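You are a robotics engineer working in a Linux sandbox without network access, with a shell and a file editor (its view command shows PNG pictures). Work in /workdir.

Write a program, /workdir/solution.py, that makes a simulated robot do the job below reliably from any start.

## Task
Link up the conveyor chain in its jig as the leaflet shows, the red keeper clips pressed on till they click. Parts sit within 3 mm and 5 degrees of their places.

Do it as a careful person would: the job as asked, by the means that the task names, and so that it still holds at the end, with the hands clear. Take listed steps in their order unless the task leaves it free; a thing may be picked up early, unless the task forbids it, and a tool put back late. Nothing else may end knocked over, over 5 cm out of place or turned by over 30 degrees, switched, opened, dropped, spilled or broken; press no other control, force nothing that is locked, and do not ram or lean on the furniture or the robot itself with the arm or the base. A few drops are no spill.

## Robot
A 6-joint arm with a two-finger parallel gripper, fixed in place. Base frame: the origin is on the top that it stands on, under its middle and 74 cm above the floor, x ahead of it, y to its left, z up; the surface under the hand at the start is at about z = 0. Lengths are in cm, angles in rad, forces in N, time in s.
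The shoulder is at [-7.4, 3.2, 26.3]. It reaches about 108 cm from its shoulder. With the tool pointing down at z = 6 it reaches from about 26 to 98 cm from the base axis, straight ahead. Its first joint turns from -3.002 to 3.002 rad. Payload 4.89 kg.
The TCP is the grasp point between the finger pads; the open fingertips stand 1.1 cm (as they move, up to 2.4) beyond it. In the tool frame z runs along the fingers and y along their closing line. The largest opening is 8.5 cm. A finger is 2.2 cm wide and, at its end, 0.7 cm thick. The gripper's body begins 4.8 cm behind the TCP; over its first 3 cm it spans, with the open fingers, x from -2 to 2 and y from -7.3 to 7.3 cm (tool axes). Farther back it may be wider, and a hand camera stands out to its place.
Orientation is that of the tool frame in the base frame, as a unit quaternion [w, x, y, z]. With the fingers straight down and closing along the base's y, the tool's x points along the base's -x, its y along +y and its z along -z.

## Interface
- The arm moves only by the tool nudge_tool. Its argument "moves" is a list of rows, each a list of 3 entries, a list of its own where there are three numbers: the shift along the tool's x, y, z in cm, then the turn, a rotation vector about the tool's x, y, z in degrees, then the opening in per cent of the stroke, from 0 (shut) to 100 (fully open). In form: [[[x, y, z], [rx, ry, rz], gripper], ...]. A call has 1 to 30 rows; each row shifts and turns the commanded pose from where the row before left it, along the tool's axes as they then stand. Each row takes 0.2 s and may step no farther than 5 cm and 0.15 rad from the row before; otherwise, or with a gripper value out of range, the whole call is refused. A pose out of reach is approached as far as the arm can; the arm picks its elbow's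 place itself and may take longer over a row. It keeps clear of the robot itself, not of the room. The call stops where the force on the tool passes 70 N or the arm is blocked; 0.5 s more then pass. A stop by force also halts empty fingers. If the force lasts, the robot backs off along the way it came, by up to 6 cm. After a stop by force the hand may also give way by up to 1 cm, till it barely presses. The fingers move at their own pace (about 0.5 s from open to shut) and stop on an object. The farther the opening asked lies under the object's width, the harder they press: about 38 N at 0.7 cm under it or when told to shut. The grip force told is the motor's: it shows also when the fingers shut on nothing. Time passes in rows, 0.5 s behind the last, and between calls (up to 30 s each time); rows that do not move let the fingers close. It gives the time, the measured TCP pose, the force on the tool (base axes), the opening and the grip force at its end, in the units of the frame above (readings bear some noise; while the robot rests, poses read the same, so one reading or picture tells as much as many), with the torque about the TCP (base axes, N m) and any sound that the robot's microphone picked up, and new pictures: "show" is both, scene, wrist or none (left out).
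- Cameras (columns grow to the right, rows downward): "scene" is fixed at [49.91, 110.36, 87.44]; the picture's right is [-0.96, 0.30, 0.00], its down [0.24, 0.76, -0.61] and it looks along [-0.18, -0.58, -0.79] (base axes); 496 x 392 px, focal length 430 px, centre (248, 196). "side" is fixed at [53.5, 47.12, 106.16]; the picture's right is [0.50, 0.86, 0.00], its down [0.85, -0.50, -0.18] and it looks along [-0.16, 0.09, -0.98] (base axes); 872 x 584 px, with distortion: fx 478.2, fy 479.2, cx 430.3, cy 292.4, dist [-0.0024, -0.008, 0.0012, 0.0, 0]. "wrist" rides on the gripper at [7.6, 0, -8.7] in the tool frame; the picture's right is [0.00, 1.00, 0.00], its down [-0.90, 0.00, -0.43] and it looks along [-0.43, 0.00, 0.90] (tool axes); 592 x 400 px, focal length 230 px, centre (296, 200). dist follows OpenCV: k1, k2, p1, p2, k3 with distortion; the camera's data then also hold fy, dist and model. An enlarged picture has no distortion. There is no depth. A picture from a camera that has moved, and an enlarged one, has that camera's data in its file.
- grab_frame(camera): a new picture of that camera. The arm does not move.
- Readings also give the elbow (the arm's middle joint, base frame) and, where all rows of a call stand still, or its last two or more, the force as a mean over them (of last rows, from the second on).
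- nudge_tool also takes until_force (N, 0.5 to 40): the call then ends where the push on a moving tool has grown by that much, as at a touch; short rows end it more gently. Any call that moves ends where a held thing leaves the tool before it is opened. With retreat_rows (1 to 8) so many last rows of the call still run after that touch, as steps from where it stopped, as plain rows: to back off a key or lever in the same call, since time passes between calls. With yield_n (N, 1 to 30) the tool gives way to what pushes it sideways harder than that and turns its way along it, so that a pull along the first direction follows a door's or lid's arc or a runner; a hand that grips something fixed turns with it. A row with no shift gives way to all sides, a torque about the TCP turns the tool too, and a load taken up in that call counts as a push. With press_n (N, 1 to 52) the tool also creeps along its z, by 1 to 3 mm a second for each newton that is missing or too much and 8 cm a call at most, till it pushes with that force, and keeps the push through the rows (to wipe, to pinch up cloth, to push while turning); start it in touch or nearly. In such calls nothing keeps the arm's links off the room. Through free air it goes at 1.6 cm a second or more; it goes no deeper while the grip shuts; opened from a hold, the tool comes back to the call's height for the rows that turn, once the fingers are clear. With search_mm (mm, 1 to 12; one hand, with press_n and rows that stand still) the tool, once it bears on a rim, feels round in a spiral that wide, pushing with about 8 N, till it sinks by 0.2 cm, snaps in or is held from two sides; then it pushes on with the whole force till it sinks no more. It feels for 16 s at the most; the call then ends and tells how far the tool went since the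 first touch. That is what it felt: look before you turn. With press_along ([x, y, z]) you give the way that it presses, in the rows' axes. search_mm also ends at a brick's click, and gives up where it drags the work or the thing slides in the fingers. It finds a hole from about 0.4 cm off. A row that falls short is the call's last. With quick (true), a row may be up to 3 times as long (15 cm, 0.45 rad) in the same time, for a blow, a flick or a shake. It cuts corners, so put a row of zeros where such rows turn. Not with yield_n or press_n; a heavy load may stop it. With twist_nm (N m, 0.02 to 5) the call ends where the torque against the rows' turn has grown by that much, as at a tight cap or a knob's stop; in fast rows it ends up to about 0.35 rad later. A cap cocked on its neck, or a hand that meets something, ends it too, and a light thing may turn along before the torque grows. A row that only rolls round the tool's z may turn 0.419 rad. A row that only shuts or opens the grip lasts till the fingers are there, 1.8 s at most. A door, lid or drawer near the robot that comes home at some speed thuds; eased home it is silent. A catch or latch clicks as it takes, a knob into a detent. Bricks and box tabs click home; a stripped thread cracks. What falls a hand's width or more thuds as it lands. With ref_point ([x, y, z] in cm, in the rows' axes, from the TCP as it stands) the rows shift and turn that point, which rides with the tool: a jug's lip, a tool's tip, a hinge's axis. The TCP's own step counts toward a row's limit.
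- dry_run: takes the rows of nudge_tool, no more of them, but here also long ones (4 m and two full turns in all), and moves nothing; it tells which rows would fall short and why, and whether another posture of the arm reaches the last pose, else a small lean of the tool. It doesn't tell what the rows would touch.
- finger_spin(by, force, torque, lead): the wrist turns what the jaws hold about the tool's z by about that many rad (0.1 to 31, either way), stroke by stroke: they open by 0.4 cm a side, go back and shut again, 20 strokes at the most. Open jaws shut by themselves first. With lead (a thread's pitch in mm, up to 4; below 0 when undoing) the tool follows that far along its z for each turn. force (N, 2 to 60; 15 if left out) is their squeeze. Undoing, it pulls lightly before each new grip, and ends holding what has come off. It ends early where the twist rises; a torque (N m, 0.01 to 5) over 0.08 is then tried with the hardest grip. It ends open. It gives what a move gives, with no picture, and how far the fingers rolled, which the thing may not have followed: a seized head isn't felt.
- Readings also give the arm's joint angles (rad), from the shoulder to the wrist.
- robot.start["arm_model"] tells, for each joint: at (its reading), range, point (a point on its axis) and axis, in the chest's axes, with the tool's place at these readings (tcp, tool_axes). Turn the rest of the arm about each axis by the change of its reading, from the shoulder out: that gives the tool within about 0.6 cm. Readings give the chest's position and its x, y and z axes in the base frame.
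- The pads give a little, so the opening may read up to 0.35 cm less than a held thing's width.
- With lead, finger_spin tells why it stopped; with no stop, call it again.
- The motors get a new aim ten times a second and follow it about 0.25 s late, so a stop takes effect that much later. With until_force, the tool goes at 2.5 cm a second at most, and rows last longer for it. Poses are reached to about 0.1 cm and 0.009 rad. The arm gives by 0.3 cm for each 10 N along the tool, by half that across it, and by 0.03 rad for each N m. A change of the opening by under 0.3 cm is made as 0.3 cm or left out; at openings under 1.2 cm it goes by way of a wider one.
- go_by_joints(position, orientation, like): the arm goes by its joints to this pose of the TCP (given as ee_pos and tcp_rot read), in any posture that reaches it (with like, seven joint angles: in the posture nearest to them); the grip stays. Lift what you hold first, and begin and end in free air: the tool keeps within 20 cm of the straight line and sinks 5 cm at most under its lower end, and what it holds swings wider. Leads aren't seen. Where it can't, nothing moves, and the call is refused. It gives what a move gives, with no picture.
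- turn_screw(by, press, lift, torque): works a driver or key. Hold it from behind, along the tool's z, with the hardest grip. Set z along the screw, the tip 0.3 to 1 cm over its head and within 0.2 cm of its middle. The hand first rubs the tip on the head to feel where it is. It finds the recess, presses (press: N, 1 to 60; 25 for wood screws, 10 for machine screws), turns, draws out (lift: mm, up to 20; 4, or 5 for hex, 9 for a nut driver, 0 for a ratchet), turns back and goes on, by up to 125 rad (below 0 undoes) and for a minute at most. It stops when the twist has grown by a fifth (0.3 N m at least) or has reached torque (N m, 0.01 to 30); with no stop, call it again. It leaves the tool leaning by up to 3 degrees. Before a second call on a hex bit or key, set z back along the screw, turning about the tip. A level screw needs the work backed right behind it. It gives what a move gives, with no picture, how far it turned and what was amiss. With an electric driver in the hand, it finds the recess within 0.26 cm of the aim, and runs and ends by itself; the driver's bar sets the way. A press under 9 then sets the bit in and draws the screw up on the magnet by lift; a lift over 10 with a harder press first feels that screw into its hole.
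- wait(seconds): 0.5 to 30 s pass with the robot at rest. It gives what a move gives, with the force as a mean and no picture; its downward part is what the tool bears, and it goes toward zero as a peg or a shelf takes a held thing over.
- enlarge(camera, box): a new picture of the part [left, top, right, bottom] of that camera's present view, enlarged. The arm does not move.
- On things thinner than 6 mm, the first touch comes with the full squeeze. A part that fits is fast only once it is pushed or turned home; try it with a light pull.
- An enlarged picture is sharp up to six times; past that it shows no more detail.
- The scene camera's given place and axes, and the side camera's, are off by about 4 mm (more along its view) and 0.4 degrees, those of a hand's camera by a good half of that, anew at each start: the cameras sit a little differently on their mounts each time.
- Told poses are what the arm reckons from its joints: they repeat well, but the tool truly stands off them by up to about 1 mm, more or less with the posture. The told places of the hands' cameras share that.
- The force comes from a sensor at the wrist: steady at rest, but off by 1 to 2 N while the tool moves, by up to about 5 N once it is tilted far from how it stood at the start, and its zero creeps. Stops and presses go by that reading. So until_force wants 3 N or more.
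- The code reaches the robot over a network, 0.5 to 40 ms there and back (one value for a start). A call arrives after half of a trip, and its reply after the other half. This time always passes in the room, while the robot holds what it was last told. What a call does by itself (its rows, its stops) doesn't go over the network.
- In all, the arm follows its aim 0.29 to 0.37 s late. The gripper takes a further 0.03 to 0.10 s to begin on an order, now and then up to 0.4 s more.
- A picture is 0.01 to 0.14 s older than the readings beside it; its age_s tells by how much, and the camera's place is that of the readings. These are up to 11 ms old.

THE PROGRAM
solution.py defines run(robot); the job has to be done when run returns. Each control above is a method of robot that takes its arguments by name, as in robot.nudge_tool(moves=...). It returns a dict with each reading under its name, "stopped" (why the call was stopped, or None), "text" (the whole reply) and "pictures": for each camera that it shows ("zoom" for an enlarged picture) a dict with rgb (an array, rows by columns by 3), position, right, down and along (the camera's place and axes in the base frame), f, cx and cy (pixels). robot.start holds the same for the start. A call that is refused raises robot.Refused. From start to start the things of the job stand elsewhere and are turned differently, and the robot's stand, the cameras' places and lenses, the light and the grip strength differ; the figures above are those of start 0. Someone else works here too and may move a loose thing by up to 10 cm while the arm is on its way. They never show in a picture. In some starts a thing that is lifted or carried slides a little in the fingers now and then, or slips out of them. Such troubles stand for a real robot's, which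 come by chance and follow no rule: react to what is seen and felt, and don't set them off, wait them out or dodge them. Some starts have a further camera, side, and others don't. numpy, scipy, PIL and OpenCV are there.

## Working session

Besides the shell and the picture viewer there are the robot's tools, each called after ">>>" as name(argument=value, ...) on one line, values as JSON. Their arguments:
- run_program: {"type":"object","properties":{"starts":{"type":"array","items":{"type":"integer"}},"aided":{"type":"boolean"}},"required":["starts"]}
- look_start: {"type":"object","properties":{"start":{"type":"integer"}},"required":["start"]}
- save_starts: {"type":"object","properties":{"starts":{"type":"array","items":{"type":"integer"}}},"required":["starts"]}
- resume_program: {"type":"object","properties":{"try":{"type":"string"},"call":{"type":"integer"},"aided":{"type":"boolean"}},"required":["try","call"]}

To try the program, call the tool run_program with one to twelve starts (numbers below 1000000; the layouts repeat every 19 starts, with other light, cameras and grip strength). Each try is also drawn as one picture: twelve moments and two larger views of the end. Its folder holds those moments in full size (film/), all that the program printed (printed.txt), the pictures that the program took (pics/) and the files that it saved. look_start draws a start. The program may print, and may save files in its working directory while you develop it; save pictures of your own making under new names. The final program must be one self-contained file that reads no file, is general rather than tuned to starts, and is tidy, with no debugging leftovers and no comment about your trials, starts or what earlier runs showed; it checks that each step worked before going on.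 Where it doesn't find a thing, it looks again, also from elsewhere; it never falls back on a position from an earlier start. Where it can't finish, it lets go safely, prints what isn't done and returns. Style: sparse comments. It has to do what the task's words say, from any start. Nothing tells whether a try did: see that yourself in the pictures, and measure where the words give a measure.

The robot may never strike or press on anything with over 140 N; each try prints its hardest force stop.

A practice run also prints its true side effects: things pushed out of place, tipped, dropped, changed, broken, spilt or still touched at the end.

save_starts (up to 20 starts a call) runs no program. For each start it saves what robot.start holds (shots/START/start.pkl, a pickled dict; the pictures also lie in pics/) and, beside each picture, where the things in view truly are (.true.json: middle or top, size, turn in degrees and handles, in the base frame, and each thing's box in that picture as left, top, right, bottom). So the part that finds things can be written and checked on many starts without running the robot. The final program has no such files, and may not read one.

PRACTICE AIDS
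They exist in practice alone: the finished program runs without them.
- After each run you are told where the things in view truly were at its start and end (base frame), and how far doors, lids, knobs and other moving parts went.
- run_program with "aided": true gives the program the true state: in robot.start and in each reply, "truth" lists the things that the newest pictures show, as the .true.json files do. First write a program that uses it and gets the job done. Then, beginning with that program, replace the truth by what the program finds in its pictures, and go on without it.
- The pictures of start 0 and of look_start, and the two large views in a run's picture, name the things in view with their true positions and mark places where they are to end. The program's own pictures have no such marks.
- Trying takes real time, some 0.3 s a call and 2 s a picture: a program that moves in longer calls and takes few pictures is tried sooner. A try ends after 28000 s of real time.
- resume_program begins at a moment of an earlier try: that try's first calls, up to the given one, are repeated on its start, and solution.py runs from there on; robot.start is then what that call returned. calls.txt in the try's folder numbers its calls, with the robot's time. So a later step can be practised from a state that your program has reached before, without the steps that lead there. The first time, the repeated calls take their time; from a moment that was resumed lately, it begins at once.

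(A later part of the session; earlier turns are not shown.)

>>> run_program(starts=[19,20,21,22,23,24,25,26,27,28,29,30])

```text
start 19: the program ran to its end; ended at 618 s after 310 calls; force stops 0; side effects: none; picture: runs/015_start19/film.png
truly, at the start (base frame, cm): wide pin link middle [40.3, 24.8, 2.1], turned 160.0 degrees; wide side plate middle [9.3, 44.2, 1.4], turned 96.0 degrees; narrow pin link middle [30.6, 37.2, 2.1], turned 59.0 degrees; narrow side plate middle [10.2, 55.0, 1.4], turned 90.0 degrees; wide pin link middle [5.9, 24.4, 2.1], turned -95.0 degrees; wide side plate middle [9.0, 65.5, 1.4], turned 90.0 degrees; black roller link middle [32.7, 86.0, 1.2], turned -165.0 degrees; black roller link middle [39.4, 62.5, 1.2], turned 39.0 degrees; black roller link middle [41.1, 71.9, 1.2], turned 173.0 degrees; black roller link middle [6.5, 75.8, 1.2], turned -158.0 degrees; yellow vee carrier middle [16.3, 29.4, 1.2], turned -134.0 degrees; yellow vee carrier middle [31.8, 75.7, 1.2], turned -75.0 degrees; red keeper clip middle [32.4, 52.6, 0.5], turned 24.0 degrees; red keeper clip middle [38.3, 35.4, 0.5], turned 83.0 degrees; red keeper clip middle [20.5, 82.3, 0.5], turned 45.0 degrees; leaflet middle [-11.0, 54.6, 13.3], turned 89.0 degrees
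truly, at the end (base frame, cm): wide pin link middle [21.3, 44.9, 2.9], turned 90.0 degrees; wide side plate middle [21.2, 44.9, 3.8], turned 90.0 degrees; narrow pin link middle [22.5, 55.0, 2.9], turned 90.0 degrees; narrow side plate middle [22.5, 55.0, 3.8], turned 90.0 degrees; wide pin link middle [21.3, 65.1, 2.9], turned 90.0 degrees; wide side plate middle [21.3, 65.2, 3.8], turned 90.0 degrees; black roller link middle [22.5, 70.2, 2.4], turned -89.0 degrees; black roller link middle [22.5, 50.0, 2.4], turned 90.0 degrees; black roller link middle [22.5, 60.1, 2.4], turned 89.0 degrees; black roller link middle [22.5, 39.8, 2.4], turned -90.0 degrees; yellow vee carrier middle [18.8, 44.9, 2.4], turned 90.0 degrees; yellow vee carrier middle [18.9, 65.1, 2.4], turned 90.0 degrees; red keeper clip middle [22.5, 55.0, 4.5], turned 90.0 degrees; red keeper clip middle [22.5, 44.9, 4.5], turned 90.0 degrees; red keeper clip middle [22.6, 65.1, 4.5], turned 90.0 degrees; leaflet middle [-11.0, 54.6, 13.3], turned 89.0 degrees
  call 6 {'until_force': 3.5} t 562.0 hand [38.18 35.5   2.56] F [-0.4 -0.1  0.2] w 3.31  {}
[223| 683]   gripped 1.79 38.7 off [ 0.026  0.076 -0.004] [0.0, 0.0, 0.2]
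[226| 688]    picture 55 sight
[226| 689]   in hand [-0.039  0.032  0.021] [-0.005 -0.614  0.141] share 0.658
[226| 689]   jig error [0.02 0.01 0.  ] share 0.489
[228| 691]   lined up [-0.021  0.033  1.477]
[229| 695]    call 13 {'until_force': 5} t 573.4 hand [22.49 45.03  6.7 ] F [0.  0.4 0.8] w 1.79 stopped in row 12: the force on the tool changed by as much as was ask {}
[229| 695]   down [-0.007  0.023  0.167] [0.0, 0.4, 0.8]
[230| 701]    call 15 {'until_force': 28} t 576.5 hand [22.53 45.04  6.54] F [-0.5  0.   1.5] w 1.79 stopped in row 13: the force on the tool changed by as much as was ask {'heard': 'snap'}
[232| 703]    picture 56 check
[232| 704]   seated? keeper clip [-0.005  0.022  0.074] [ 2.181  0.08  -0.341] (0.8102172556532183, 35.519999999999996)
[232| 704]   heard snap
[232| 704] ===== keeper clip 2
[233| 706]    picture 57 pick
[233| 706] pick keeper clip [20.507 82.388  0.369] 44.557 [0.   0.   0.   1.77 0.2  0.  ] cost 0.0 open 3.37 direct True lean 0.0
[235| 709]    call 21 {'until_force': 5} t 588.6 hand [20.52 82.43  3.08] F [0.  0.2 0.5] w 3.31  {}
[236| 709]    call 6 {'until_force': 3.5} t 590.4 hand [20.5  82.45  2.53] F [-0.4  0.2  0.5] w 3.31  {}
[237| 710]   gripped 1.79 43.7 off [ 0.038  0.064 -0.034] [-0.1, 0.1, 0.1]
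[240| 716]    picture 58 sight
[240| 716]   in hand [-0.011  0.019  0.017] [ 0.055 -0.131 -0.136] share 0.62
[240| 716]   jig error [-0.015  0.006  0.   ] share 0.56
[245| 720]   lined up [ 0.007 -0.079  1.343]
[246| 723]    call 12 {'until_force': 5} t 603.9 hand [22.57 65.29  7.29] F [-0.5  0.7  0.7] w 1.79 stopped in row 7: the force on the tool changed by as much as was aske {}
[246| 723]   down [ 0.019 -0.039  0.753] [-0.5, 0.7, 0.7]
[247| 740]    call 3 {'press_n': 8, 'search_mm': 3} t 610.8 hand [22.62 65.21  6.69] F [-0.8  1.6  0.7] w 1.79 stopped in row 3: it sank and bears again, or is held from two sides;  {}
[247| 740]   search [-0.06  -0.088  0.152] [-0.8, 1.6, 0.7]
[248| 748]    call 15 {'until_force': 28} t 614.3 hand [22.59 65.23  6.55] F [-1.1 -0.1  1.4] w 1.79 stopped in row 15: the force on the tool changed by as much as was ask {'heard': 'snap'}
[250| 750]    picture 59 check
[250| 750]   seated? keeper clip [-0.07   0.003  0.096] [ 2.27   0.03  -0.025] (0.823076365086069, 35.519999999999996)
[250| 750]   heard snap
ALL DONE

start 20: the program ran to its end; ended at 664 s after 334 calls; force stops 0; side effects: none; picture: runs/015_start20/film.png
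truly, at the start (base frame, cm): wide pin link middle [46.6, 11.0, 2.1], turned 100.0 degrees; wide side plate middle [60.5, -2.5, 1.4], turned -45.0 degrees; narrow pin link middle [31.9, -10.3, 2.1], turned -147.0 degrees; narrow side plate middle [67.0, -10.7, 1.4], turned -45.0 degrees; wide pin link middle [30.2, -22.9, 2.1], turned -157.0 degrees; wide side plate middle [75.3, -17.3, 1.4], turned -45.0 degrees; black roller link middle [54.9, -50.1, 1.2], turned 33.0 degrees; black roller link middle [72.3, -41.6, 1.2], turned 170.0 degrees; black roller link middle [52.4, -29.8, 1.2], turned -69.0 degrees; black roller link middle [91.1, -44.9, 1.2], turned 55.0 degrees; yellow vee carrier middle [54.4, 16.6, 1.2], turned -166.0 degrees; yellow vee carrier middle [84.8, -27.2, 1.2], turned 68.0 degrees; red keeper clip middle [54.4, -38.6, 0.5], turned 34.0 degrees; red keeper clip middle [67.0, -50.0, 0.5], turned 174.0 degrees; red keeper clip middle [72.7, -6.9, 0.5], turned -65.0 degrees
truly, at the end (base frame, cm): wide pin link middle [52.1, -11.4, 2.9], turned -45.0 degrees; wide side plate middle [52.1, -11.4, 3.8], turned -45.0 degrees; narrow pin link middle [58.4, -19.5, 2.9], turned -45.0 degrees; narrow side plate middle [58.4, -19.4, 3.8], turned -45.0 degrees; wide pin link middle [66.4, -25.8, 2.9], turned -45.0 degrees; wide side plate middle [66.4, -25.8, 3.8], turned -45.0 degrees; black roller link middle [47.6, -8.7, 2.4], turned 135.0 degrees; black roller link middle [62.0, -23.1, 2.4], turned 135.0 degrees; black roller link middle [54.8, -15.9, 2.4], turned 135.0 degrees; black roller link middle [69.1, -30.2, 2.4], turned -45.0 degrees; yellow vee carrier middle [53.8, -9.6, 2.4], turned -45.0 degrees; yellow vee carrier middle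 [68.1, -24.1, 2.4], turned -45.0 degrees; red keeper clip middle [58.4, -19.5, 4.5], turned 135.0 degrees; red keeper clip middle [51.2, -12.3, 4.5], turned 135.0 degrees; red keeper clip middle [65.6, -26.7, 4.5], turned -45.0 degrees; leaflet middle [81.2, 3.4, 13.3], turned -45.0 degrees
was ask {'heard': 'snap'}
[244| 715]    picture 58 check
[244| 715]   seated? keeper clip [0.049 0.062 0.145] [0.371 0.568 0.087] (0.8302962094190466, 30.48)
[244| 715]   heard snap
[244| 715] ===== keeper clip 2
[245| 717]    picture 59 pick
[245| 721] pick keeper clip [72.645 -6.999  0.384] -65.13 [2.4  0.   0.   1.77 0.45 1.95] cost 3.95 open 3.37 direct False lean 0.0
[247| 725]    call 21 {'until_force': 5} t 616.5 hand [73.73 -9.24  3.39] F [-0.4  0.3 -0.4] w 3.33  {}
[248| 725]    call 6 {'until_force': 3.5} t 618.3 hand [73.64 -9.18  2.8 ] F [-0.1  0.4 -0.5] w 3.33  {}
[249| 726]   gripped 1.75 33.9 off [-0.002 -0.014 -0.019] [-0.3, 0.6, 0.1]
[251| 731]    picture 60 sight
[251| 731]   in hand [-0.014 -0.057  0.152] [-0.007  0.308 -0.064] share 0.807
[253| 735]    call 15 {'until_force': 4} t 629.8 hand [ 49.74 -30.37   2.79] F [-0.3  0.4  0.2] w 1.75 stopped in row 15: the force on the tool changed by as much as was ask {}
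[253| 735]   parked [ 49.742 -27.933  -0.066] dz 0.11
[256| 737]    picture 61 pick
[256| 738] pick keeper clip [ 49.748 -27.997   0.384] -91.607 [0.   0.   0.   1.77 0.2  0.  ] cost 0.0 open 3.37 direct True lean 0.0
[258| 740]    call 20 {'until_force': 5} t 640.3 hand [ 49.75 -28.01   3.14] F [-0.1  0.1 -0.3] w 3.39  {}
[259| 741]    call 6 {'until_force': 3.5} t 642.1 hand [ 49.75 -28.03   2.55] F [-0.2  0.4 -0.4] w 3.39  {}
[260| 742]   gripped 1.75 37.4 off [ 0.033  0.003 -0.029] [-0.1, 0.4, -0.4]
[263| 748]    picture 62 sight
[263| 748]   in hand [-0.09  -0.015  0.089] [ 0.087 -0.071  0.057] share 0.644
[263| 748]   jig error [0.078 0.022 0.   ] share 0.569
[265| 750]   lined up [-0.004 -0.002  1.46 ]
[266| 752]    call 13 {'until_force': 5} t 653.2 hand [ 65.58 -26.74   7.31] F [-0.9  0.5 -0.1] w 1.75 stopped in row 7: the force on the tool changed by as much as was aske {}
[266| 752]   down [ 0.025 -0.001  0.83 ] [-0.9, 0.5, -0.1]
[267| 760]    call 3 {'press_n': 8, 'search_mm': 3} t 656.4 hand [ 65.5  -26.72   6.68] F [0.  0.3 1. ] w 1.75 stopped in row 3: it sank and bears again, or is held from two sides;  {}
[267| 760]   search [-0.045 -0.043  0.2  ] [0.0, 0.3, 1.0]
[268| 767]    call 15 {'until_force': 28} t 659.8 hand [ 65.57 -26.73   6.56] F [0.  0.6 1.5] w 1.75 stopped in row 14: the force on the tool changed by as much as was ask {'heard': 'snap'}
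[270| 770]    picture 63 check
[270| 770]   seated? keeper clip [0.073 0.004 0.124] [0.197 0.463 0.183] (0.8402363420262668, 30.48)
[270| 770]   heard snap
ALL DONE

start 21: the program crashed; ended at 258 s after 72 calls; force stops 0; side effects: none; picture: runs/015_start21/film.png
truly, at the start (base frame, cm): wide pin link middle [46.1, -31.8, 2.1], turned 110.0 degrees; wide side plate middle [44.5, 1.0, 1.4], turned 0.0 degrees; narrow pin link middle [20.6, -3.7, 2.1], turned 60.0 degrees; narrow side plate middle [56.5, -0.5, 1.4], turned -1.0 degrees; wide pin link middle [29.0, -5.8, 2.1], turned -106.0 degrees; wide side plate middle [65.5, 1.0, 1.4], turned 0.0 degrees; black roller link middle [69.1, -29.7, 1.2], turned -18.0 degrees; black roller link middle [60.2, -23.5, 1.2], turned -70.0 degrees; black roller link middle [91.0, -12.9, 1.2], turned 124.0 degrees; black roller link middle [93.2, 4.1, 1.2], turned -17.0 degrees; yellow vee carrier middle [43.7, -20.7, 1.2], turned 66.0 degrees; yellow vee carrier middle [85.2, -3.5, 1.2], turned -102.0 degrees; red keeper clip middle [34.7, -18.2, 0.5], turned -24.0 degrees; red keeper clip middle [71.2, -22.1, 0.5], turned -9.0 degrees; red keeper clip middle [70.6, -38.8, 0.5], turned -148.0 degrees
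truly, at the end (base frame, cm): wide pin link middle [46.1, -31.8, 2.1], turned 110.0 degrees; wide side plate middle [44.5, 1.0, 1.4], turned 0.0 degrees; narrow pin link middle [20.6, -3.7, 2.1], turned 60.0 degrees; narrow side plate middle [56.5, -0.5, 1.4], turned -1.0 degrees; wide pin link middle [29.0, -5.8, 2.1], turned -106.0 degrees; wide side plate middle [65.5, 1.0, 1.4], turned 0.0 degrees; black roller link middle [69.1, -29.7, 1.2], turned -18.0 degrees; black roller link middle [60.2, -23.5, 1.2], turned -70.0 degrees; black roller link middle [91.0, -12.9, 1.2], turned 124.0 degrees; black roller link middle [93.2, 4.1, 1.2], turned -17.0 degrees; yellow vee carrier middle [43.7, -20.7, 1.2], turned 66.0 degrees; yellow vee carrier middle [85.2, -3.5, 1.2], turned -102.0 degrees; red keeper clip middle [34.7, -18.2, 0.5], turned -24.0 degrees; red keeper clip middle [71.2, -22.1, 0.5], turned -9.0 degrees; red keeper clip middle [70.6, -38.8, 0.5], turned -148.0 degrees
1, -23.6]), ('wide side plate', [65.5, 1.0]), ('keeper clip', [70.5, -39.0]), ('roller link', [69.0, -29.8]), ('keeper clip', [71.1, -22.3]), ('vee carrier', [85.1, -3.7]), ('roller link', [90.9, -13.1]), ('roller link', [93.2, 3.8]), ('vee carrier', [43.6, -20.9]), ('wide pin link', [46.0, -32.0]), ('wide side plate', [44.5, 0.9]), ('narrow side plate', [56.7, -0.6])]
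[ 14| 175] ===== narrow pin link 0
[ 15| 179]    picture 13 survey
[ 16| 205]    picture 14 survey
[ 17| 229]    picture 15 survey
[ 18| 249]    picture 16 survey
[ 19| 255]    picture 17 survey
[ 20| 265]    picture 18 survey
[ 21| 271]    picture 19 survey
[ 22| 281]    picture 20 survey
[ 23| 291]    picture 21 survey
[ 24| 304]    picture 22 survey
[ 26| 345]    picture 23 survey
[ 27| 353]    picture 24 survey
[ 28| 364]    picture 25 survey
[ 29| 374]    picture 26 survey
[ 30| 381]    picture 27 survey
[ 31| 391]    picture 28 survey
[ 32| 398]    picture 29 survey
[ 33| 407]    picture 30 survey
[ 34| 412]    picture 31 survey
[ 36| 459]    picture 32 survey
[ 37| 480]    picture 33 survey
TROUBLE narrow pin link: no narrow pin link found that can be picked up
[ 37| 480] time: 258.1
ee_pos: [15.41, -46.55, 18.33]
tcp_rot: [0.0, 0.635, 0.773, -0.001]
wrist_force: [0.0, -0.8, -0.4]
ft_torque: [0.14, -0.01, -0.04]
width: 0.0
grasp_force: 26.0
joint angles: [-1.656, 0.143, 0.0, 2.147, 2.292, 1.573, -0.281]
elbow: [6.19, -6.11, 68.4]
joints allow a turn about the tool's z of: [3.316, -2.618]
chest position: [0.0, 0.01, 26.29]
chest axes: [[1.0, 0.0, 0.0], [0.0, 1.0, 0.0], [0.0, 0.0, 1.0]]
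[ 37| 482]    picture 34 trouble
Traceback (most recent call last):
  File "solution.py", line 1369, in run
    Fitter(robot).work()
    ~~~~~~~~~~~~~~~~~~^^
  File "solution.py", line 1362, in work
    self.carry_out(step)
    ~~~~~~~~~~~~~~^^^^^^
  File "solution.py", line 1343, in carry_out
    grasp = self.approach(step)
  File "solution.py", line 1167, in approach
    grasp = self.choose(step) or self.hunt(step, arm.aim[:3, 3] * (1, 1, 0))
                                 ~~~~~~~~~^^^^^^^^^^^^^^^^^^^^^^^^^^^^^^^^^^
  File "solution.py", line 1112, in hunt
    raise Stuck(f"no {step.kind.name} found that can be picked up")
<run_path>.Stuck: no narrow pin link found that can be picked up

start 22: the program ran to its end; ended at 725 s after 348 calls; force stops 0; side effects: none; picture: runs/015_start22/film.png
truly, at the start (base frame, cm): wide pin link middle [34.7, 3.9, 2.1], turned 145.0 degrees; wide side plate middle [34.3, 28.7, 1.4], turned 45.0 degrees; narrow pin link middle [21.2, 24.4, 2.1], turned 57.0 degrees; narrow side plate middle [41.8, 35.5, 1.4], turned 49.0 degrees; wide pin link middle [27.4, 17.4, 2.1], turned 159.0 degrees; wide side plate middle [49.1, 43.5, 1.4], turned 45.0 degrees; black roller link middle [81.6, 46.6, 1.2], turned 20.0 degrees; black roller link middle [73.4, 28.1, 1.2], turned 18.0 degrees; black roller link middle [65.2, 58.5, 1.2], turned -168.0 degrees; black roller link middle [74.1, 40.2, 1.2], turned 159.0 degrees; yellow vee carrier middle [47.9, 2.0, 1.2], turned -62.0 degrees; yellow vee carrier middle [59.1, 49.5, 1.2], turned 36.0 degrees; red keeper clip middle [55.9, 13.9, 0.5], turned 124.0 degrees; red keeper clip middle [71.7, 50.1, 0.5], turned -143.0 degrees; red keeper clip middle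 [87.2, 38.5, 0.5], turned -143.0 degrees; leaflet middle [29.1, 51.1, 13.3], turned 45.0 degrees
truly, at the end (base frame, cm): wide pin link middle [57.6, 34.6, 2.9], turned 45.0 degrees; wide side plate middle [43.3, 20.3, 3.8], turned 45.0 degrees; narrow pin link middle [51.3, 26.5, 2.9], turned 45.0 degrees; narrow side plate middle [51.3, 26.5, 3.8], turned 45.0 degrees; wide pin link middle [43.2, 20.2, 2.9], turned 45.0 degrees; wide side plate middle [57.7, 34.6, 3.8], turned 46.0 degrees; black roller link middle [62.1, 37.3, 2.4], turned 45.0 degrees; black roller link middle [47.7, 23.0, 2.4], turned 45.0 degrees; black roller link middle [40.5, 15.8, 2.4], turned -135.0 degrees; black roller link middle [54.9, 30.1, 2.4], turned -135.0 degrees; yellow vee carrier middle [41.5, 22.0, 2.4], turned 45.0 degrees; yellow vee carrier middle [55.9, 36.3, 2.4], turned 45.0 degrees; red keeper clip middle [51.3, 26.5, 4.5], turned -135.0 degrees; red keeper clip middle [44.1, 19.4, 4.5], turned -135.0 degrees; red keeper clip middle [58.5, 33.7, 4.5], turned -135.0 degrees; leaflet middle [29.1, 51.1, 13.3], turned 45.0 degrees
ture 58 pick
[251| 834] pick keeper clip [71.647 50.084  0.455] 36.498 [0.   0.   0.   1.77 0.2  0.  ] cost 0.0 open 3.37 direct True lean 0.0
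[253| 836]    call 20 {'until_force': 5} t 667.3 hand [71.68 50.02  3.15] F [-0.7 -0.5  1.5] w 3.32  {}
[254| 837]    call 6 {'until_force': 3.5} t 669.1 hand [71.67 50.12  2.65] F [-1.5 -0.2  1.4] w 3.32  {}
[255| 838]   gripped 1.81 35.6 off [-0.054  0.073  0.03 ] [-0.6, -0.3, 1.0]
[258| 844]    picture 59 sight
[258| 844]   in hand [0.032 0.021 0.035] [-0.005 -0.287 -0.07 ] share 0.637
[258| 845]   jig error [0.062 0.045 0.   ] share 0.547
[263| 849]   lined up [-0.051 -0.027  1.284]
[264| 854]    call 11 {'until_force': 5} t 684.8 hand [44.07 19.29  6.84] F [-1.  -0.2  2.4] w 1.81 stopped in row 11: the force on the tool changed by as much as was ask {}
[264| 854]   down [-0.039 -0.049  0.234] [-1.0, -0.2, 2.4]
[265| 861]    call 15 {'until_force': 28} t 687.5 hand [44.09 19.32  6.7 ] F [-1.4 -0.1  2.7] w 1.81 stopped in row 11: the force on the tool changed by as much as was ask {'heard': 'snap'}
[267| 864]    picture 60 check
[267| 864]   seated? keeper clip [-0.022  0.017  0.124] [-0.17   0.323 -0.012] (0.8426043612653629, 30.48)
[267| 864]   heard snap
[267| 864] ===== keeper clip 2
[268| 867]    picture 61 pick
[268| 867] pick keeper clip [87.192 38.437  0.455] 36.911 [0.   0.   0.   1.77 0.2  0.  ] cost 0.0 open 3.37 direct True lean 0.0
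[270| 870]    call 20 {'until_force': 5} t 700.0 hand [87.19 38.46  3.28] F [-1.3 -0.3  1.3] w 3.32  {}
[271| 871]    call 7 {'until_force': 3.5} t 702.0 hand [87.17 38.47  2.65] F [-1.  -0.4  1.6] w 3.32  {}
[272| 872]   gripped 1.81 36.3 off [0.008 0.048 0.01 ] [-1.0, -0.2, 1.8]
[275| 879]    picture 62 sight
[275| 879]   in hand [-0.005  0.012  0.041] [ 0.036 -0.345 -0.026] share 0.631
[275| 879]   jig error [ 0.06  -0.011  0.   ] share 0.559
[280| 884]   lined up [-0.096 -0.037  1.33 ]
[281| 889]    call 12 {'until_force': 5} t 717.2 hand [58.48 33.7   6.81] F [-1.4 -0.3  2.1] w 1.81 stopped in row 12: the force on the tool changed by as much as was ask {}
[281| 889]   down [-0.018 -0.023  0.211] [-1.4, -0.3, 2.1]
[282| 897]    call 15 {'until_force': 28} t 720.8 hand [58.48 33.7   6.69] F [-1.8 -0.3  2.3] w 1.81 stopped in row 15: the force on the tool changed by as much as was ask {'heard': 'snap'}
[284| 899]    picture 63 check
[284| 900]   seated? keeper clip [-0.004 -0.002  0.118] [-0.039  0.305  0.252] (0.8359159523044674, 30.48)
[284| 900]   heard snap
ALL DONE

start 23: the program ran to its end; ended at 580 s after 297 calls; force stops 0; side effects: none; picture: runs/015_start23/film.png
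truly, at the start (base frame, cm): wide pin link middle [37.2, -31.6, 2.1], turned -168.0 degrees; wide side plate middle [60.5, -2.5, 1.4], turned -45.0 degrees; narrow pin link middle [55.8, 18.2, 2.1], turned 1.0 degrees; narrow side plate middle [67.5, -10.6, 1.4], turned -46.0 degrees; wide pin link middle [46.5, 7.8, 2.1], turned 62.0 degrees; wide side plate middle [75.3, -17.3, 1.4], turned -45.0 degrees; black roller link middle [69.8, -41.5, 1.2], turned 106.0 degrees; black roller link middle [66.4, -52.2, 1.2], turned 174.0 degrees; black roller link middle [50.4, -27.9, 1.2], turned 96.0 degrees; black roller link middle [82.4, -37.4, 1.2], turned -121.0 degrees; yellow vee carrier middle [29.8, -18.7, 1.2], turned -39.0 degrees; yellow vee carrier middle [84.7, -26.6, 1.2], turned -170.0 degrees; red keeper clip middle [70.7, -3.7, 0.5], turned -63.0 degrees; red keeper clip middle [38.8, 2.5, 0.5], turned 8.0 degrees; red keeper clip middle [59.9, -36.6, 0.5], turned 84.0 degrees; leaflet middle [83.0, 3.8, 13.3], turned -44.0 degrees
truly, at the end (base frame, cm): wide pin link middle [66.4, -25.8, 2.9], turned -45.0 degrees; wide side plate middle [52.0, -11.4, 3.8], turned -45.0 degrees; narrow pin link middle [58.3, -19.5, 2.9], turned -45.0 degrees; narrow side plate middle [58.3, -19.5, 3.8], turned 135.0 degrees; wide pin link middle [52.1, -11.4, 2.9], turned -45.0 degrees; wide side plate middle [66.3, -25.8, 3.8], turned -45.0 degrees; black roller link middle [61.9, -23.1, 2.4], turned 135.0 degrees; black roller link middle [69.1, -30.2, 2.4], turned 135.0 degrees; black roller link middle [54.8, -15.9, 2.4], turned 135.0 degrees; black roller link middle [47.6, -8.7, 2.4], turned -45.0 degrees; yellow vee carrier middle [53.8, -9.7, 2.4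], turned -45.0 degrees; yellow vee carrier middle [68.1, -24.0, 2.4], turned -45.0 degrees; red keeper clip middle [65.5, -26.7, 4.5], turned -45.0 degrees; red keeper clip middle [51.2, -12.3, 4.5], turned -45.0 degrees; red keeper clip middle [58.3, -19.5, 4.5], turned 135.0 degrees; leaflet middle [83.0, 3.8, 13.3], turned -44.0 degrees
e 52 pick
[212| 639] pick keeper clip [38.706  2.51   0.416] 7.749 [0.   0.   0.   1.77 0.2  0.  ] cost 0.0 open 3.37 direct True lean 0.0
[214| 642]    call 20 {'until_force': 5} t 527.2 hand [38.68  2.5   3.16] F [ 0.1  0.  -0.1] w 3.31  {}
[215| 643]    call 6 {'until_force': 3.5} t 529.1 hand [38.67  2.52  2.55] F [ 0.3 -0.2 -0.5] w 3.31  {}
[216| 644]   gripped 1.8 34.2 off [-0.044  0.016 -0.061] [0.5, -0.4, -0.5]
[219| 649]    picture 53 sight
[219| 650]   in hand [ 0.181 -0.073  0.033] [ 0.035 -0.763  0.095] share 0.539
[219| 650]   jig error [0.074 0.078 0.   ] share 0.491
[221| 652]   lined up [-0.02  0.03  1.52]
[222| 657]    call 13 {'until_force': 5} t 541.3 hand [ 51.08 -12.2    6.68] F [-0.2  0.3  1.5] w 1.8 stopped in row 13: the force on the tool changed by as much as was ask {}
[222| 657]   down [0.034 0.01  0.111] [-0.2, 0.3, 1.5]
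[223| 664]    call 15 {'until_force': 28} t 544.6 hand [ 51.08 -12.23   6.56] F [0.1 0.4 1.7] w 1.8 stopped in row 14: the force on the tool changed by as much as was ask {'heard': 'snap'}
[225| 667]    picture 54 check
[225| 667]   seated? keeper clip [ 0.106  0.058 -0.011] [ 0.717 -0.49   0.124] (0.7757988045092702, 27.36)
[225| 667]   heard snap
[225| 667] ===== keeper clip 2
[226| 669]    picture 55 pick
[226| 671] pick keeper clip [70.605 -3.835  0.416] -62.756 [0.   0.   0.   1.77 0.2  0.  ] cost 0.111 open 3.37 direct True lean 0.0
[228| 675]    call 20 {'until_force': 5} t 557.5 hand [70.6  -3.88  3.18] F [0.6 0.5 0. ] w 3.31  {}
[229| 676]    call 6 {'until_force': 3.5} t 559.4 hand [70.61 -3.9   2.52] F [-0.4  0.2 -1.1] w 3.31  {}
[230| 677]   gripped 1.75 33.5 off [ 0.06  -0.025 -0.081] [-0.3, 0.0, -1.1]
[233| 683]    picture 56 sight
[233| 683]   in hand [-0.077 -0.065  0.015] [ 0.097 -0.886  0.256] share 0.572
[233| 684]   jig error [-0.025 -0.049  0.   ] share 0.527
[235| 686]   lined up [-0.01  -0.024  1.496]
[236| 691]    call 13 {'until_force': 5} t 571.5 hand [ 65.49 -26.73   6.67] F [ 0.6 -0.2  0.9] w 1.75 stopped in row 12: the force on the tool changed by as much as was ask {}
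[236| 691]   down [ 0.012 -0.008  0.086] [0.6, -0.2, 0.9]
[237| 698]    call 15 {'until_force': 28} t 575.2 hand [ 65.54 -26.76   6.53] F [-0.2  0.   1.1] w 1.75 stopped in row 15: the force on the tool changed by as much as was ask {'heard': 'snap'}
[239| 701]    picture 57 check
[239| 701]   seated? keeper clip [ 0.076 -0.037 -0.016] [ 1.116 -0.582  0.155] (0.7859662509991127, 27.36)
[239| 701]   heard snap
ALL DONE

start 24: the program ran to its end; ended at 712 s after 360 calls; force stops 1, the hardest at 70 N; side effects: none; picture: runs/015_start24/film.png
truly, at the start (base frame, cm): wide pin link middle [35.6, 50.5, 2.1], turned 169.0 degrees; wide side plate middle [7.9, 44.2, 1.4], turned 92.0 degrees; narrow pin link middle [32.5, 33.5, 2.1], turned 64.0 degrees; narrow side plate middle [10.0, 55.0, 1.4], turned 90.0 degrees; wide pin link middle [10.4, 22.3, 2.1], turned 170.0 degrees; wide side plate middle [8.8, 65.5, 1.4], turned 90.0 degrees; black roller link middle [8.5, 89.0, 1.2], turned 16.0 degrees; black roller link middle [26.2, 81.9, 1.2], turned -117.0 degrees; black roller link middle [2.9, 61.8, 1.2], turned -86.0 degrees; black roller link middle [28.8, 90.7, 1.2], turned -155.0 degrees; yellow vee carrier middle [10.0, 32.1, 1.2], turned 40.0 degrees; yellow vee carrier middle [3.9, 76.3, 1.2], turned 114.0 degrees; red keeper clip middle [32.8, 40.7, 0.5], turned -169.0 degrees; red keeper clip middle [47.2, 75.1, 0.5], turned 118.0 degrees; red keeper clip middle [33.6, 68.9, 0.5], turned 34.0 degrees
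truly, at the end (base frame, cm): wide pin link middle [21.1, 44.9, 2.9], turned 90.0 degrees; wide side plate middle [21.2, 44.9, 3.8], turned 90.0 degrees; narrow pin link middle [22.4, 55.0, 2.9], turned 90.0 degrees; narrow side plate middle [22.4, 55.1, 3.8], turned 90.0 degrees; wide pin link middle [21.0, 65.2, 2.9], turned 90.0 degrees; wide side plate middle [21.0, 65.2, 3.8], turned 90.0 degrees; black roller link middle [22.3, 39.8, 2.4], turned -91.0 degrees; black roller link middle [22.3, 60.1, 2.4], turned -89.0 degrees; black roller link middle [22.4, 50.0, 2.4], turned -90.0 degrees; black roller link middle [22.3, 70.3, 2.4], turned -90.0 degrees; yellow vee carrier middle [18.7, 44.9, 2.4], turned 90.0 degrees; yellow vee carrier middle [18.6, 65.2, 2.4], turned 90.0 degrees; red keeper clip middle [22.4, 44.9, 4.5], turned -90.0 degrees; red keeper clip middle [22.3, 65.2, 4.5], turned 90.0 degrees; red keeper clip middle [22.4, 55.0, 4.5], turned 90.0 degrees; leaflet middle [-10.9, 55.5, 13.3], turned 92.0 degrees
force: [-0.1, 0.8, 0.4]
ft_torque: [-0.09, 0.0, 0.01]
width: 0.86
grasp_force: 0.1
joint angles: [1.124, 0.679, 0.0, 1.621, 2.3, 1.571, -0.45]
elbow: [16.89, 24.41, 59.4]
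joints allow a turn about the tool's z of: [3.491, -2.618]
chest position: [-0.01, -0.0, 26.31]
chest axes: [[1.0, 0.0001, 0.0], [-0.0001, 1.0, 0.0], [0.0, 0.0, 1.0]]
stops so far: 1, the hardest at 70 N
stopped in row 10: the held thing left the tool; the commanded pose is now the measured one
[264| 767]    picture 66 trouble
[266| 769]    picture 67 survey
[267| 773]    picture 68 pick
[267| 773] pick keeper clip [30.59  67.336  0.444] -94.486 [0.   0.   0.   1.77 0.2  0.  ] cost 0.0 open 3.37 direct True lean 0.0
[269| 776]    call 20 {'until_force': 5} t 675.5 hand [30.6  67.37  3.17] F [-0.1  0.2 -0.5] w 3.35  {}
[270| 777]    call 6 {'until_force': 3.5} t 677.4 hand [30.62 67.39  2.64] F [ 0.2 -0.2  0.4] w 3.35  {}
[271| 778]   gripped 1.79 41.0 off [ 0.055 -0.016  0.001] [0.2, -0.3, 0.5]
[274| 784]    picture 69 sight
[274| 784]   in hand [-0.079 -0.082 -0.139] [0.069 0.243 0.368] share 0.657
[274| 784]   jig error [ 0.063 -0.021  0.   ] share 0.61
[279| 789]   lined up [-0.013 -0.024  1.312]
[280| 792]    call 12 {'until_force': 5} t 691.2 hand [22.35 65.4   7.62] F [ 0.   0.7 -0.5] w 1.79 stopped in row 7: the force on the tool changed by as much as was aske {}
[280| 792]   down [ 0.005 -0.023  0.852] [0.0, 0.7, -0.5]
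[281| 805]    call 3 {'press_n': 8, 'search_mm': 3} t 696.8 hand [22.28 65.21  7.05] F [-0.2  1.8  0.1] w 1.79 stopped in row 3: it sank and bears again, or is held from two sides;  {}
[281| 805]   search [-0.188  0.047  0.283] [-0.2, 1.8, 0.1]
[282| 807]    call 5 {'until_force': 5} t 698.0 hand [22.28 65.22  7.04] F [-0.2  0.8  0.4] w 1.79 stopped in row 4: the force on the tool changed by as much as was aske {}
[282| 807]   down [-0.178  0.047  0.272] [-0.2, 0.8, 0.4]
[283| 821]    call 3 {'press_n': 8, 'search_mm': 3} t 704.1 hand [22.2  65.36  7.  ] F [1.2 0.  1.3] w 1.79 stopped in row 3: it sank and bears again, or is held from two sides;  {}
[283| 821]   search [-0.039  0.127  0.232] [1.2, 0.0, 1.3]
[284| 827]    call 15 {'until_force': 28} t 708.0 hand [22.26 65.39  6.7 ] F [0.1 0.2 0.9] w 1.79 stopped in row 15: the force on the tool changed by as much as was ask {'heard': 'snap'}
[286| 829]    picture 70 check
[286| 829]   seated? keeper clip [0.023 0.096 0.14 ] [2.309 0.525 0.023] (0.8244471159810384, 35.519999999999996)
[286| 829]   heard snap
ALL DONE

start 25: the program ran to its end; ended at 653 s after 327 calls; force stops 0; side effects: none; picture: runs/015_start25/film.png
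truly, at the start (base frame, cm): wide pin link middle [32.3, -30.9, 2.1], turned -92.0 degrees; wide side plate middle [44.5, 1.0, 1.4], turned 0.0 degrees; narrow pin link middle [38.1, -23.5, 2.1], turned -96.0 degrees; narrow side plate middle [53.5, 1.6, 1.4], turned 2.0 degrees; wide pin link middle [28.3, -7.8, 2.1], turned -119.0 degrees; wide side plate middle [65.5, 1.0, 1.4], turned 0.0 degrees; black roller link middle [80.0, -31.6, 1.2], turned -115.0 degrees; black roller link middle [77.4, -21.3, 1.2], turned -11.0 degrees; black roller link middle [88.4, -16.3, 1.2], turned 4.0 degrees; black roller link middle [86.3, -1.4, 1.2], turned -63.0 degrees; yellow vee carrier middle [32.4, 4.0, 1.2], turned -156.0 degrees; yellow vee carrier middle [85.2, 10.5, 1.2], turned 36.0 degrees; red keeper clip middle [65.3, -34.1, 0.5], turned 83.0 degrees; red keeper clip middle [74.5, 0.5, 0.5], turned 121.0 degrees; red keeper clip middle [47.3, -25.8, 0.5], turned 162.0 degrees; leaflet middle [51.4, 21.1, 13.3], turned 0.0 degrees
truly, at the end (base frame, cm): wide pin link middle [44.8, -11.3, 2.9], turned 0.0 degrees; wide side plate middle [44.8, -11.3, 3.8], turned 0.0 degrees; narrow pin link middle [55.0, -12.6, 2.9], turned 180.0 degrees; narrow side plate middle [55.0, -12.6, 3.8], turned 0.0 degrees; wide pin link middle [65.2, -11.3, 2.9], turned 0.0 degrees; wide side plate middle [65.2, -11.3, 3.8], turned 0.0 degrees; black roller link middle [49.9, -12.6, 2.4], turned 180.0 degrees; black roller link middle [60.1, -12.5, 2.4], turned 1.0 degrees; black roller link middle [39.7, -12.5, 2.4], turned -1.0 degrees; black roller link middle [70.2, -12.5, 2.4], turned -180.0 degrees; yellow vee carrier middle [65.2, -8.8, 2.4], turned 0.0 degrees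; yellow vee carrier middle [44.8, -8.9, 2.4], turned 0.0 degrees; red keeper clip middle [44.8, -12.6, 4.5], turned 180.0 degrees; red keeper clip middle [65.2, -12.5, 4.5], turned 180.0 degrees; red keeper clip middle [55.0, -12.6, 4.5], turned 180.0 degrees; leaflet middle [51.4, 21.1, 13.3], turned 0.0 degrees
pick keeper clip [ 65.261 -34.127   0.413] 82.476 [0.   0.   0.   1.77 0.2  0.  ] cost 0.0 open 3.37 direct True lean 0.0
[240| 691]    call 20 {'until_force': 5} t 598.1 hand [ 65.25 -34.14   3.16] F [-0.3  0.3 -0.1] w 3.33  {}
[241| 692]    call 6 {'until_force': 3.5} t 600.0 hand [ 65.27 -34.16   2.59] F [-0.1  0.1  0.4] w 3.33  {}
[242| 693]   gripped 1.81 29.0 off [ 0.031  0.013 -0.018] [-0.3, 0.0, 0.2]
[245| 700]    picture 57 sight
[245| 700]   in hand [-0.156 -0.039  0.005] [ 0.065 -0.27   0.059] share 0.644
[245| 700]   jig error [-0.071 -0.035  0.   ] share 0.493
[247| 702]   lined up [ 0.023 -0.006  1.518]
[248| 706]    call 13 {'until_force': 5} t 613.6 hand [ 45.   -12.55   6.76] F [-0.2  0.2  1.3] w 1.81 stopped in row 13: the force on the tool changed by as much as was ask {}
[248| 706]   down [ 0.07  -0.014  0.168] [-0.2, 0.2, 1.3]
[249| 714]    call 15 {'until_force': 28} t 616.7 hand [ 44.97 -12.52   6.6 ] F [-0.6  0.2  1.1] w 1.81 stopped in row 13: the force on the tool changed by as much as was ask {'heard': 'snap'}
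[251| 716]    picture 58 check
[251| 716]   seated? keeper clip [-0.024 -0.041  0.038] [-0.186 -0.2   -0.002] (0.8307286549430025, 30.36)
[251| 716]   heard snap
[251| 716] ===== keeper clip 2
[252| 719]    picture 59 pick
[252| 720] pick keeper clip [74.443  0.434  0.413] -59.575 [0.   0.   0.   1.77 0.2  0.  ] cost 0.0 open 3.37 direct True lean 0.0
[254| 723]    call 20 {'until_force': 5} t 630.0 hand [74.45  0.46  3.25] F [-0.1  0.  -0.2] w 3.33  {}
[255| 724]    call 7 {'until_force': 3.5} t 632.1 hand [74.47  0.42  2.56] F [-0.5  0.2  0. ] w 3.33  {}
[256| 725]   gripped 1.77 28.5 off [ 0.025  0.016 -0.038] [-0.4, 0.3, 0.0]
[259| 730]    picture 60 sight
[259| 731]   in hand [-0.105 -0.028  0.047] [ 0.042 -0.445 -0.067] share 0.655
[259| 731]   jig error [-0.028  0.006  0.   ] share 0.557
[261| 733]   lined up [-0.02  -0.009  1.43 ]
[262| 737]    call 12 {'until_force': 5} t 644.7 hand [ 65.29 -12.53   6.71] F [-0.1  0.4  1.1] w 1.77 stopped in row 12: the force on the tool changed by as much as was ask {}
[262| 737]   down [ 0.04  -0.018  0.16 ] [-0.1, 0.4, 1.1]
[263| 745]    call 15 {'until_force': 28} t 648.2 hand [ 65.28 -12.52   6.57] F [0.2 0.8 1. ] w 1.77 stopped in row 15: the force on the tool changed by as much as was ask {'heard': 'snap'}
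[265| 748]    picture 61 check
[265| 748]   seated? keeper clip [-0.004 -0.012  0.052] [-0.074 -0.152 -0.101] (0.8367375368501915, 30.36)
[265| 748]   heard snap
ALL DONE

start 26: the program ran to its end; ended at 825 s after 367 calls; force stops 0; side effects: none; picture: runs/015_start26/film.png
truly, at the start (base frame, cm): wide pin link middle [42.7, 36.5, 2.1], turned 21.0 degrees; wide side plate middle [8.9, 44.6, 1.4], turned 85.0 degrees; narrow pin link middle [26.2, 27.4, 2.1], turned 102.0 degrees; narrow side plate middle [10.5, 54.7, 1.4], turned 90.0 degrees; wide pin link middle [9.4, 32.5, 2.1], turned 157.0 degrees; wide side plate middle [8.5, 65.5, 1.4], turned 81.0 degrees; black roller link middle [42.1, 84.2, 1.2], turned -96.0 degrees; black roller link middle [14.6, 81.0, 1.2], turned 42.0 degrees; black roller link middle [10.8, 93.2, 1.2], turned -8.0 degrees; black roller link middle [25.0, 90.3, 1.2], turned -65.0 degrees; yellow vee carrier middle [-5.0, 27.7, 1.2], turned -62.0 degrees; yellow vee carrier middle [34.1, 61.5, 1.2], turned -113.0 degrees; red keeper clip middle [31.3, 39.9, 0.5], turned 39.0 degrees; red keeper clip middle [31.9, 49.1, 0.5], turned 23.0 degrees; red keeper clip middle [49.0, 63.3, 0.5], turned -147.0 degrees; leaflet middle [-9.9, 55.0, 13.3], turned 90.0 degrees
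truly, at the end (base frame, cm): wide pin link middle [21.3, 44.9, 2.9], turned 90.0 degrees; wide side plate middle [21.3, 44.8, 3.8], turned 90.0 degrees; narrow pin link middle [22.6, 55.0, 2.9], turned 90.0 degrees; narrow side plate middle [22.6, 55.0, 3.8], turned 90.0 degrees; wide pin link middle [21.3, 65.1, 2.9], turned 90.0 degrees; wide side plate middle [21.3, 65.1, 3.8], turned 90.0 degrees; black roller link middle [22.5, 39.8, 2.4], turned -90.0 degrees; black roller link middle [22.6, 49.9, 2.4], turned 90.0 degrees; black roller link middle [22.5, 70.2, 2.4], turned -90.0 degrees; black roller link middle [22.6, 60.0, 2.4], turned -90.0 degrees; yellow vee carrier middle [18.9, 65.1, 2.4], turned 90.0 degrees; yellow vee carrier middle [18.9, 44.9, 2.4], turned 90.0 degrees; red keeper clip middle [22.6, 44.9, 4.5], turned 90.0 degrees; red keeper clip middle [22.6, 55.0, 4.5], turned 90.0 degrees; red keeper clip middle [22.6, 65.1, 4.5], turned -90.0 degrees; leaflet middle [-9.9, 55.0, 13.3], turned 90.0 degrees
  {}
[268| 909]    call 8 {'until_force': 3.5} t 768.7 hand [31.46 39.92  2.62] F [ 0.5  0.1 -0.2] w 3.33  {}
[269| 910]   gripped 1.77 36.9 off [ 0.008 -0.031 -0.021] [-0.1, 0.0, 0.0]
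[272| 915]    picture 67 sight
[272| 915]   in hand [-0.04  -0.075  0.102] [ 0.006 -0.059 -0.159] share 0.689
[272| 915]   jig error [ 0.061 -0.016  0.   ] share 0.486
[274| 917]   lined up [-0.01  -0.027  1.472]
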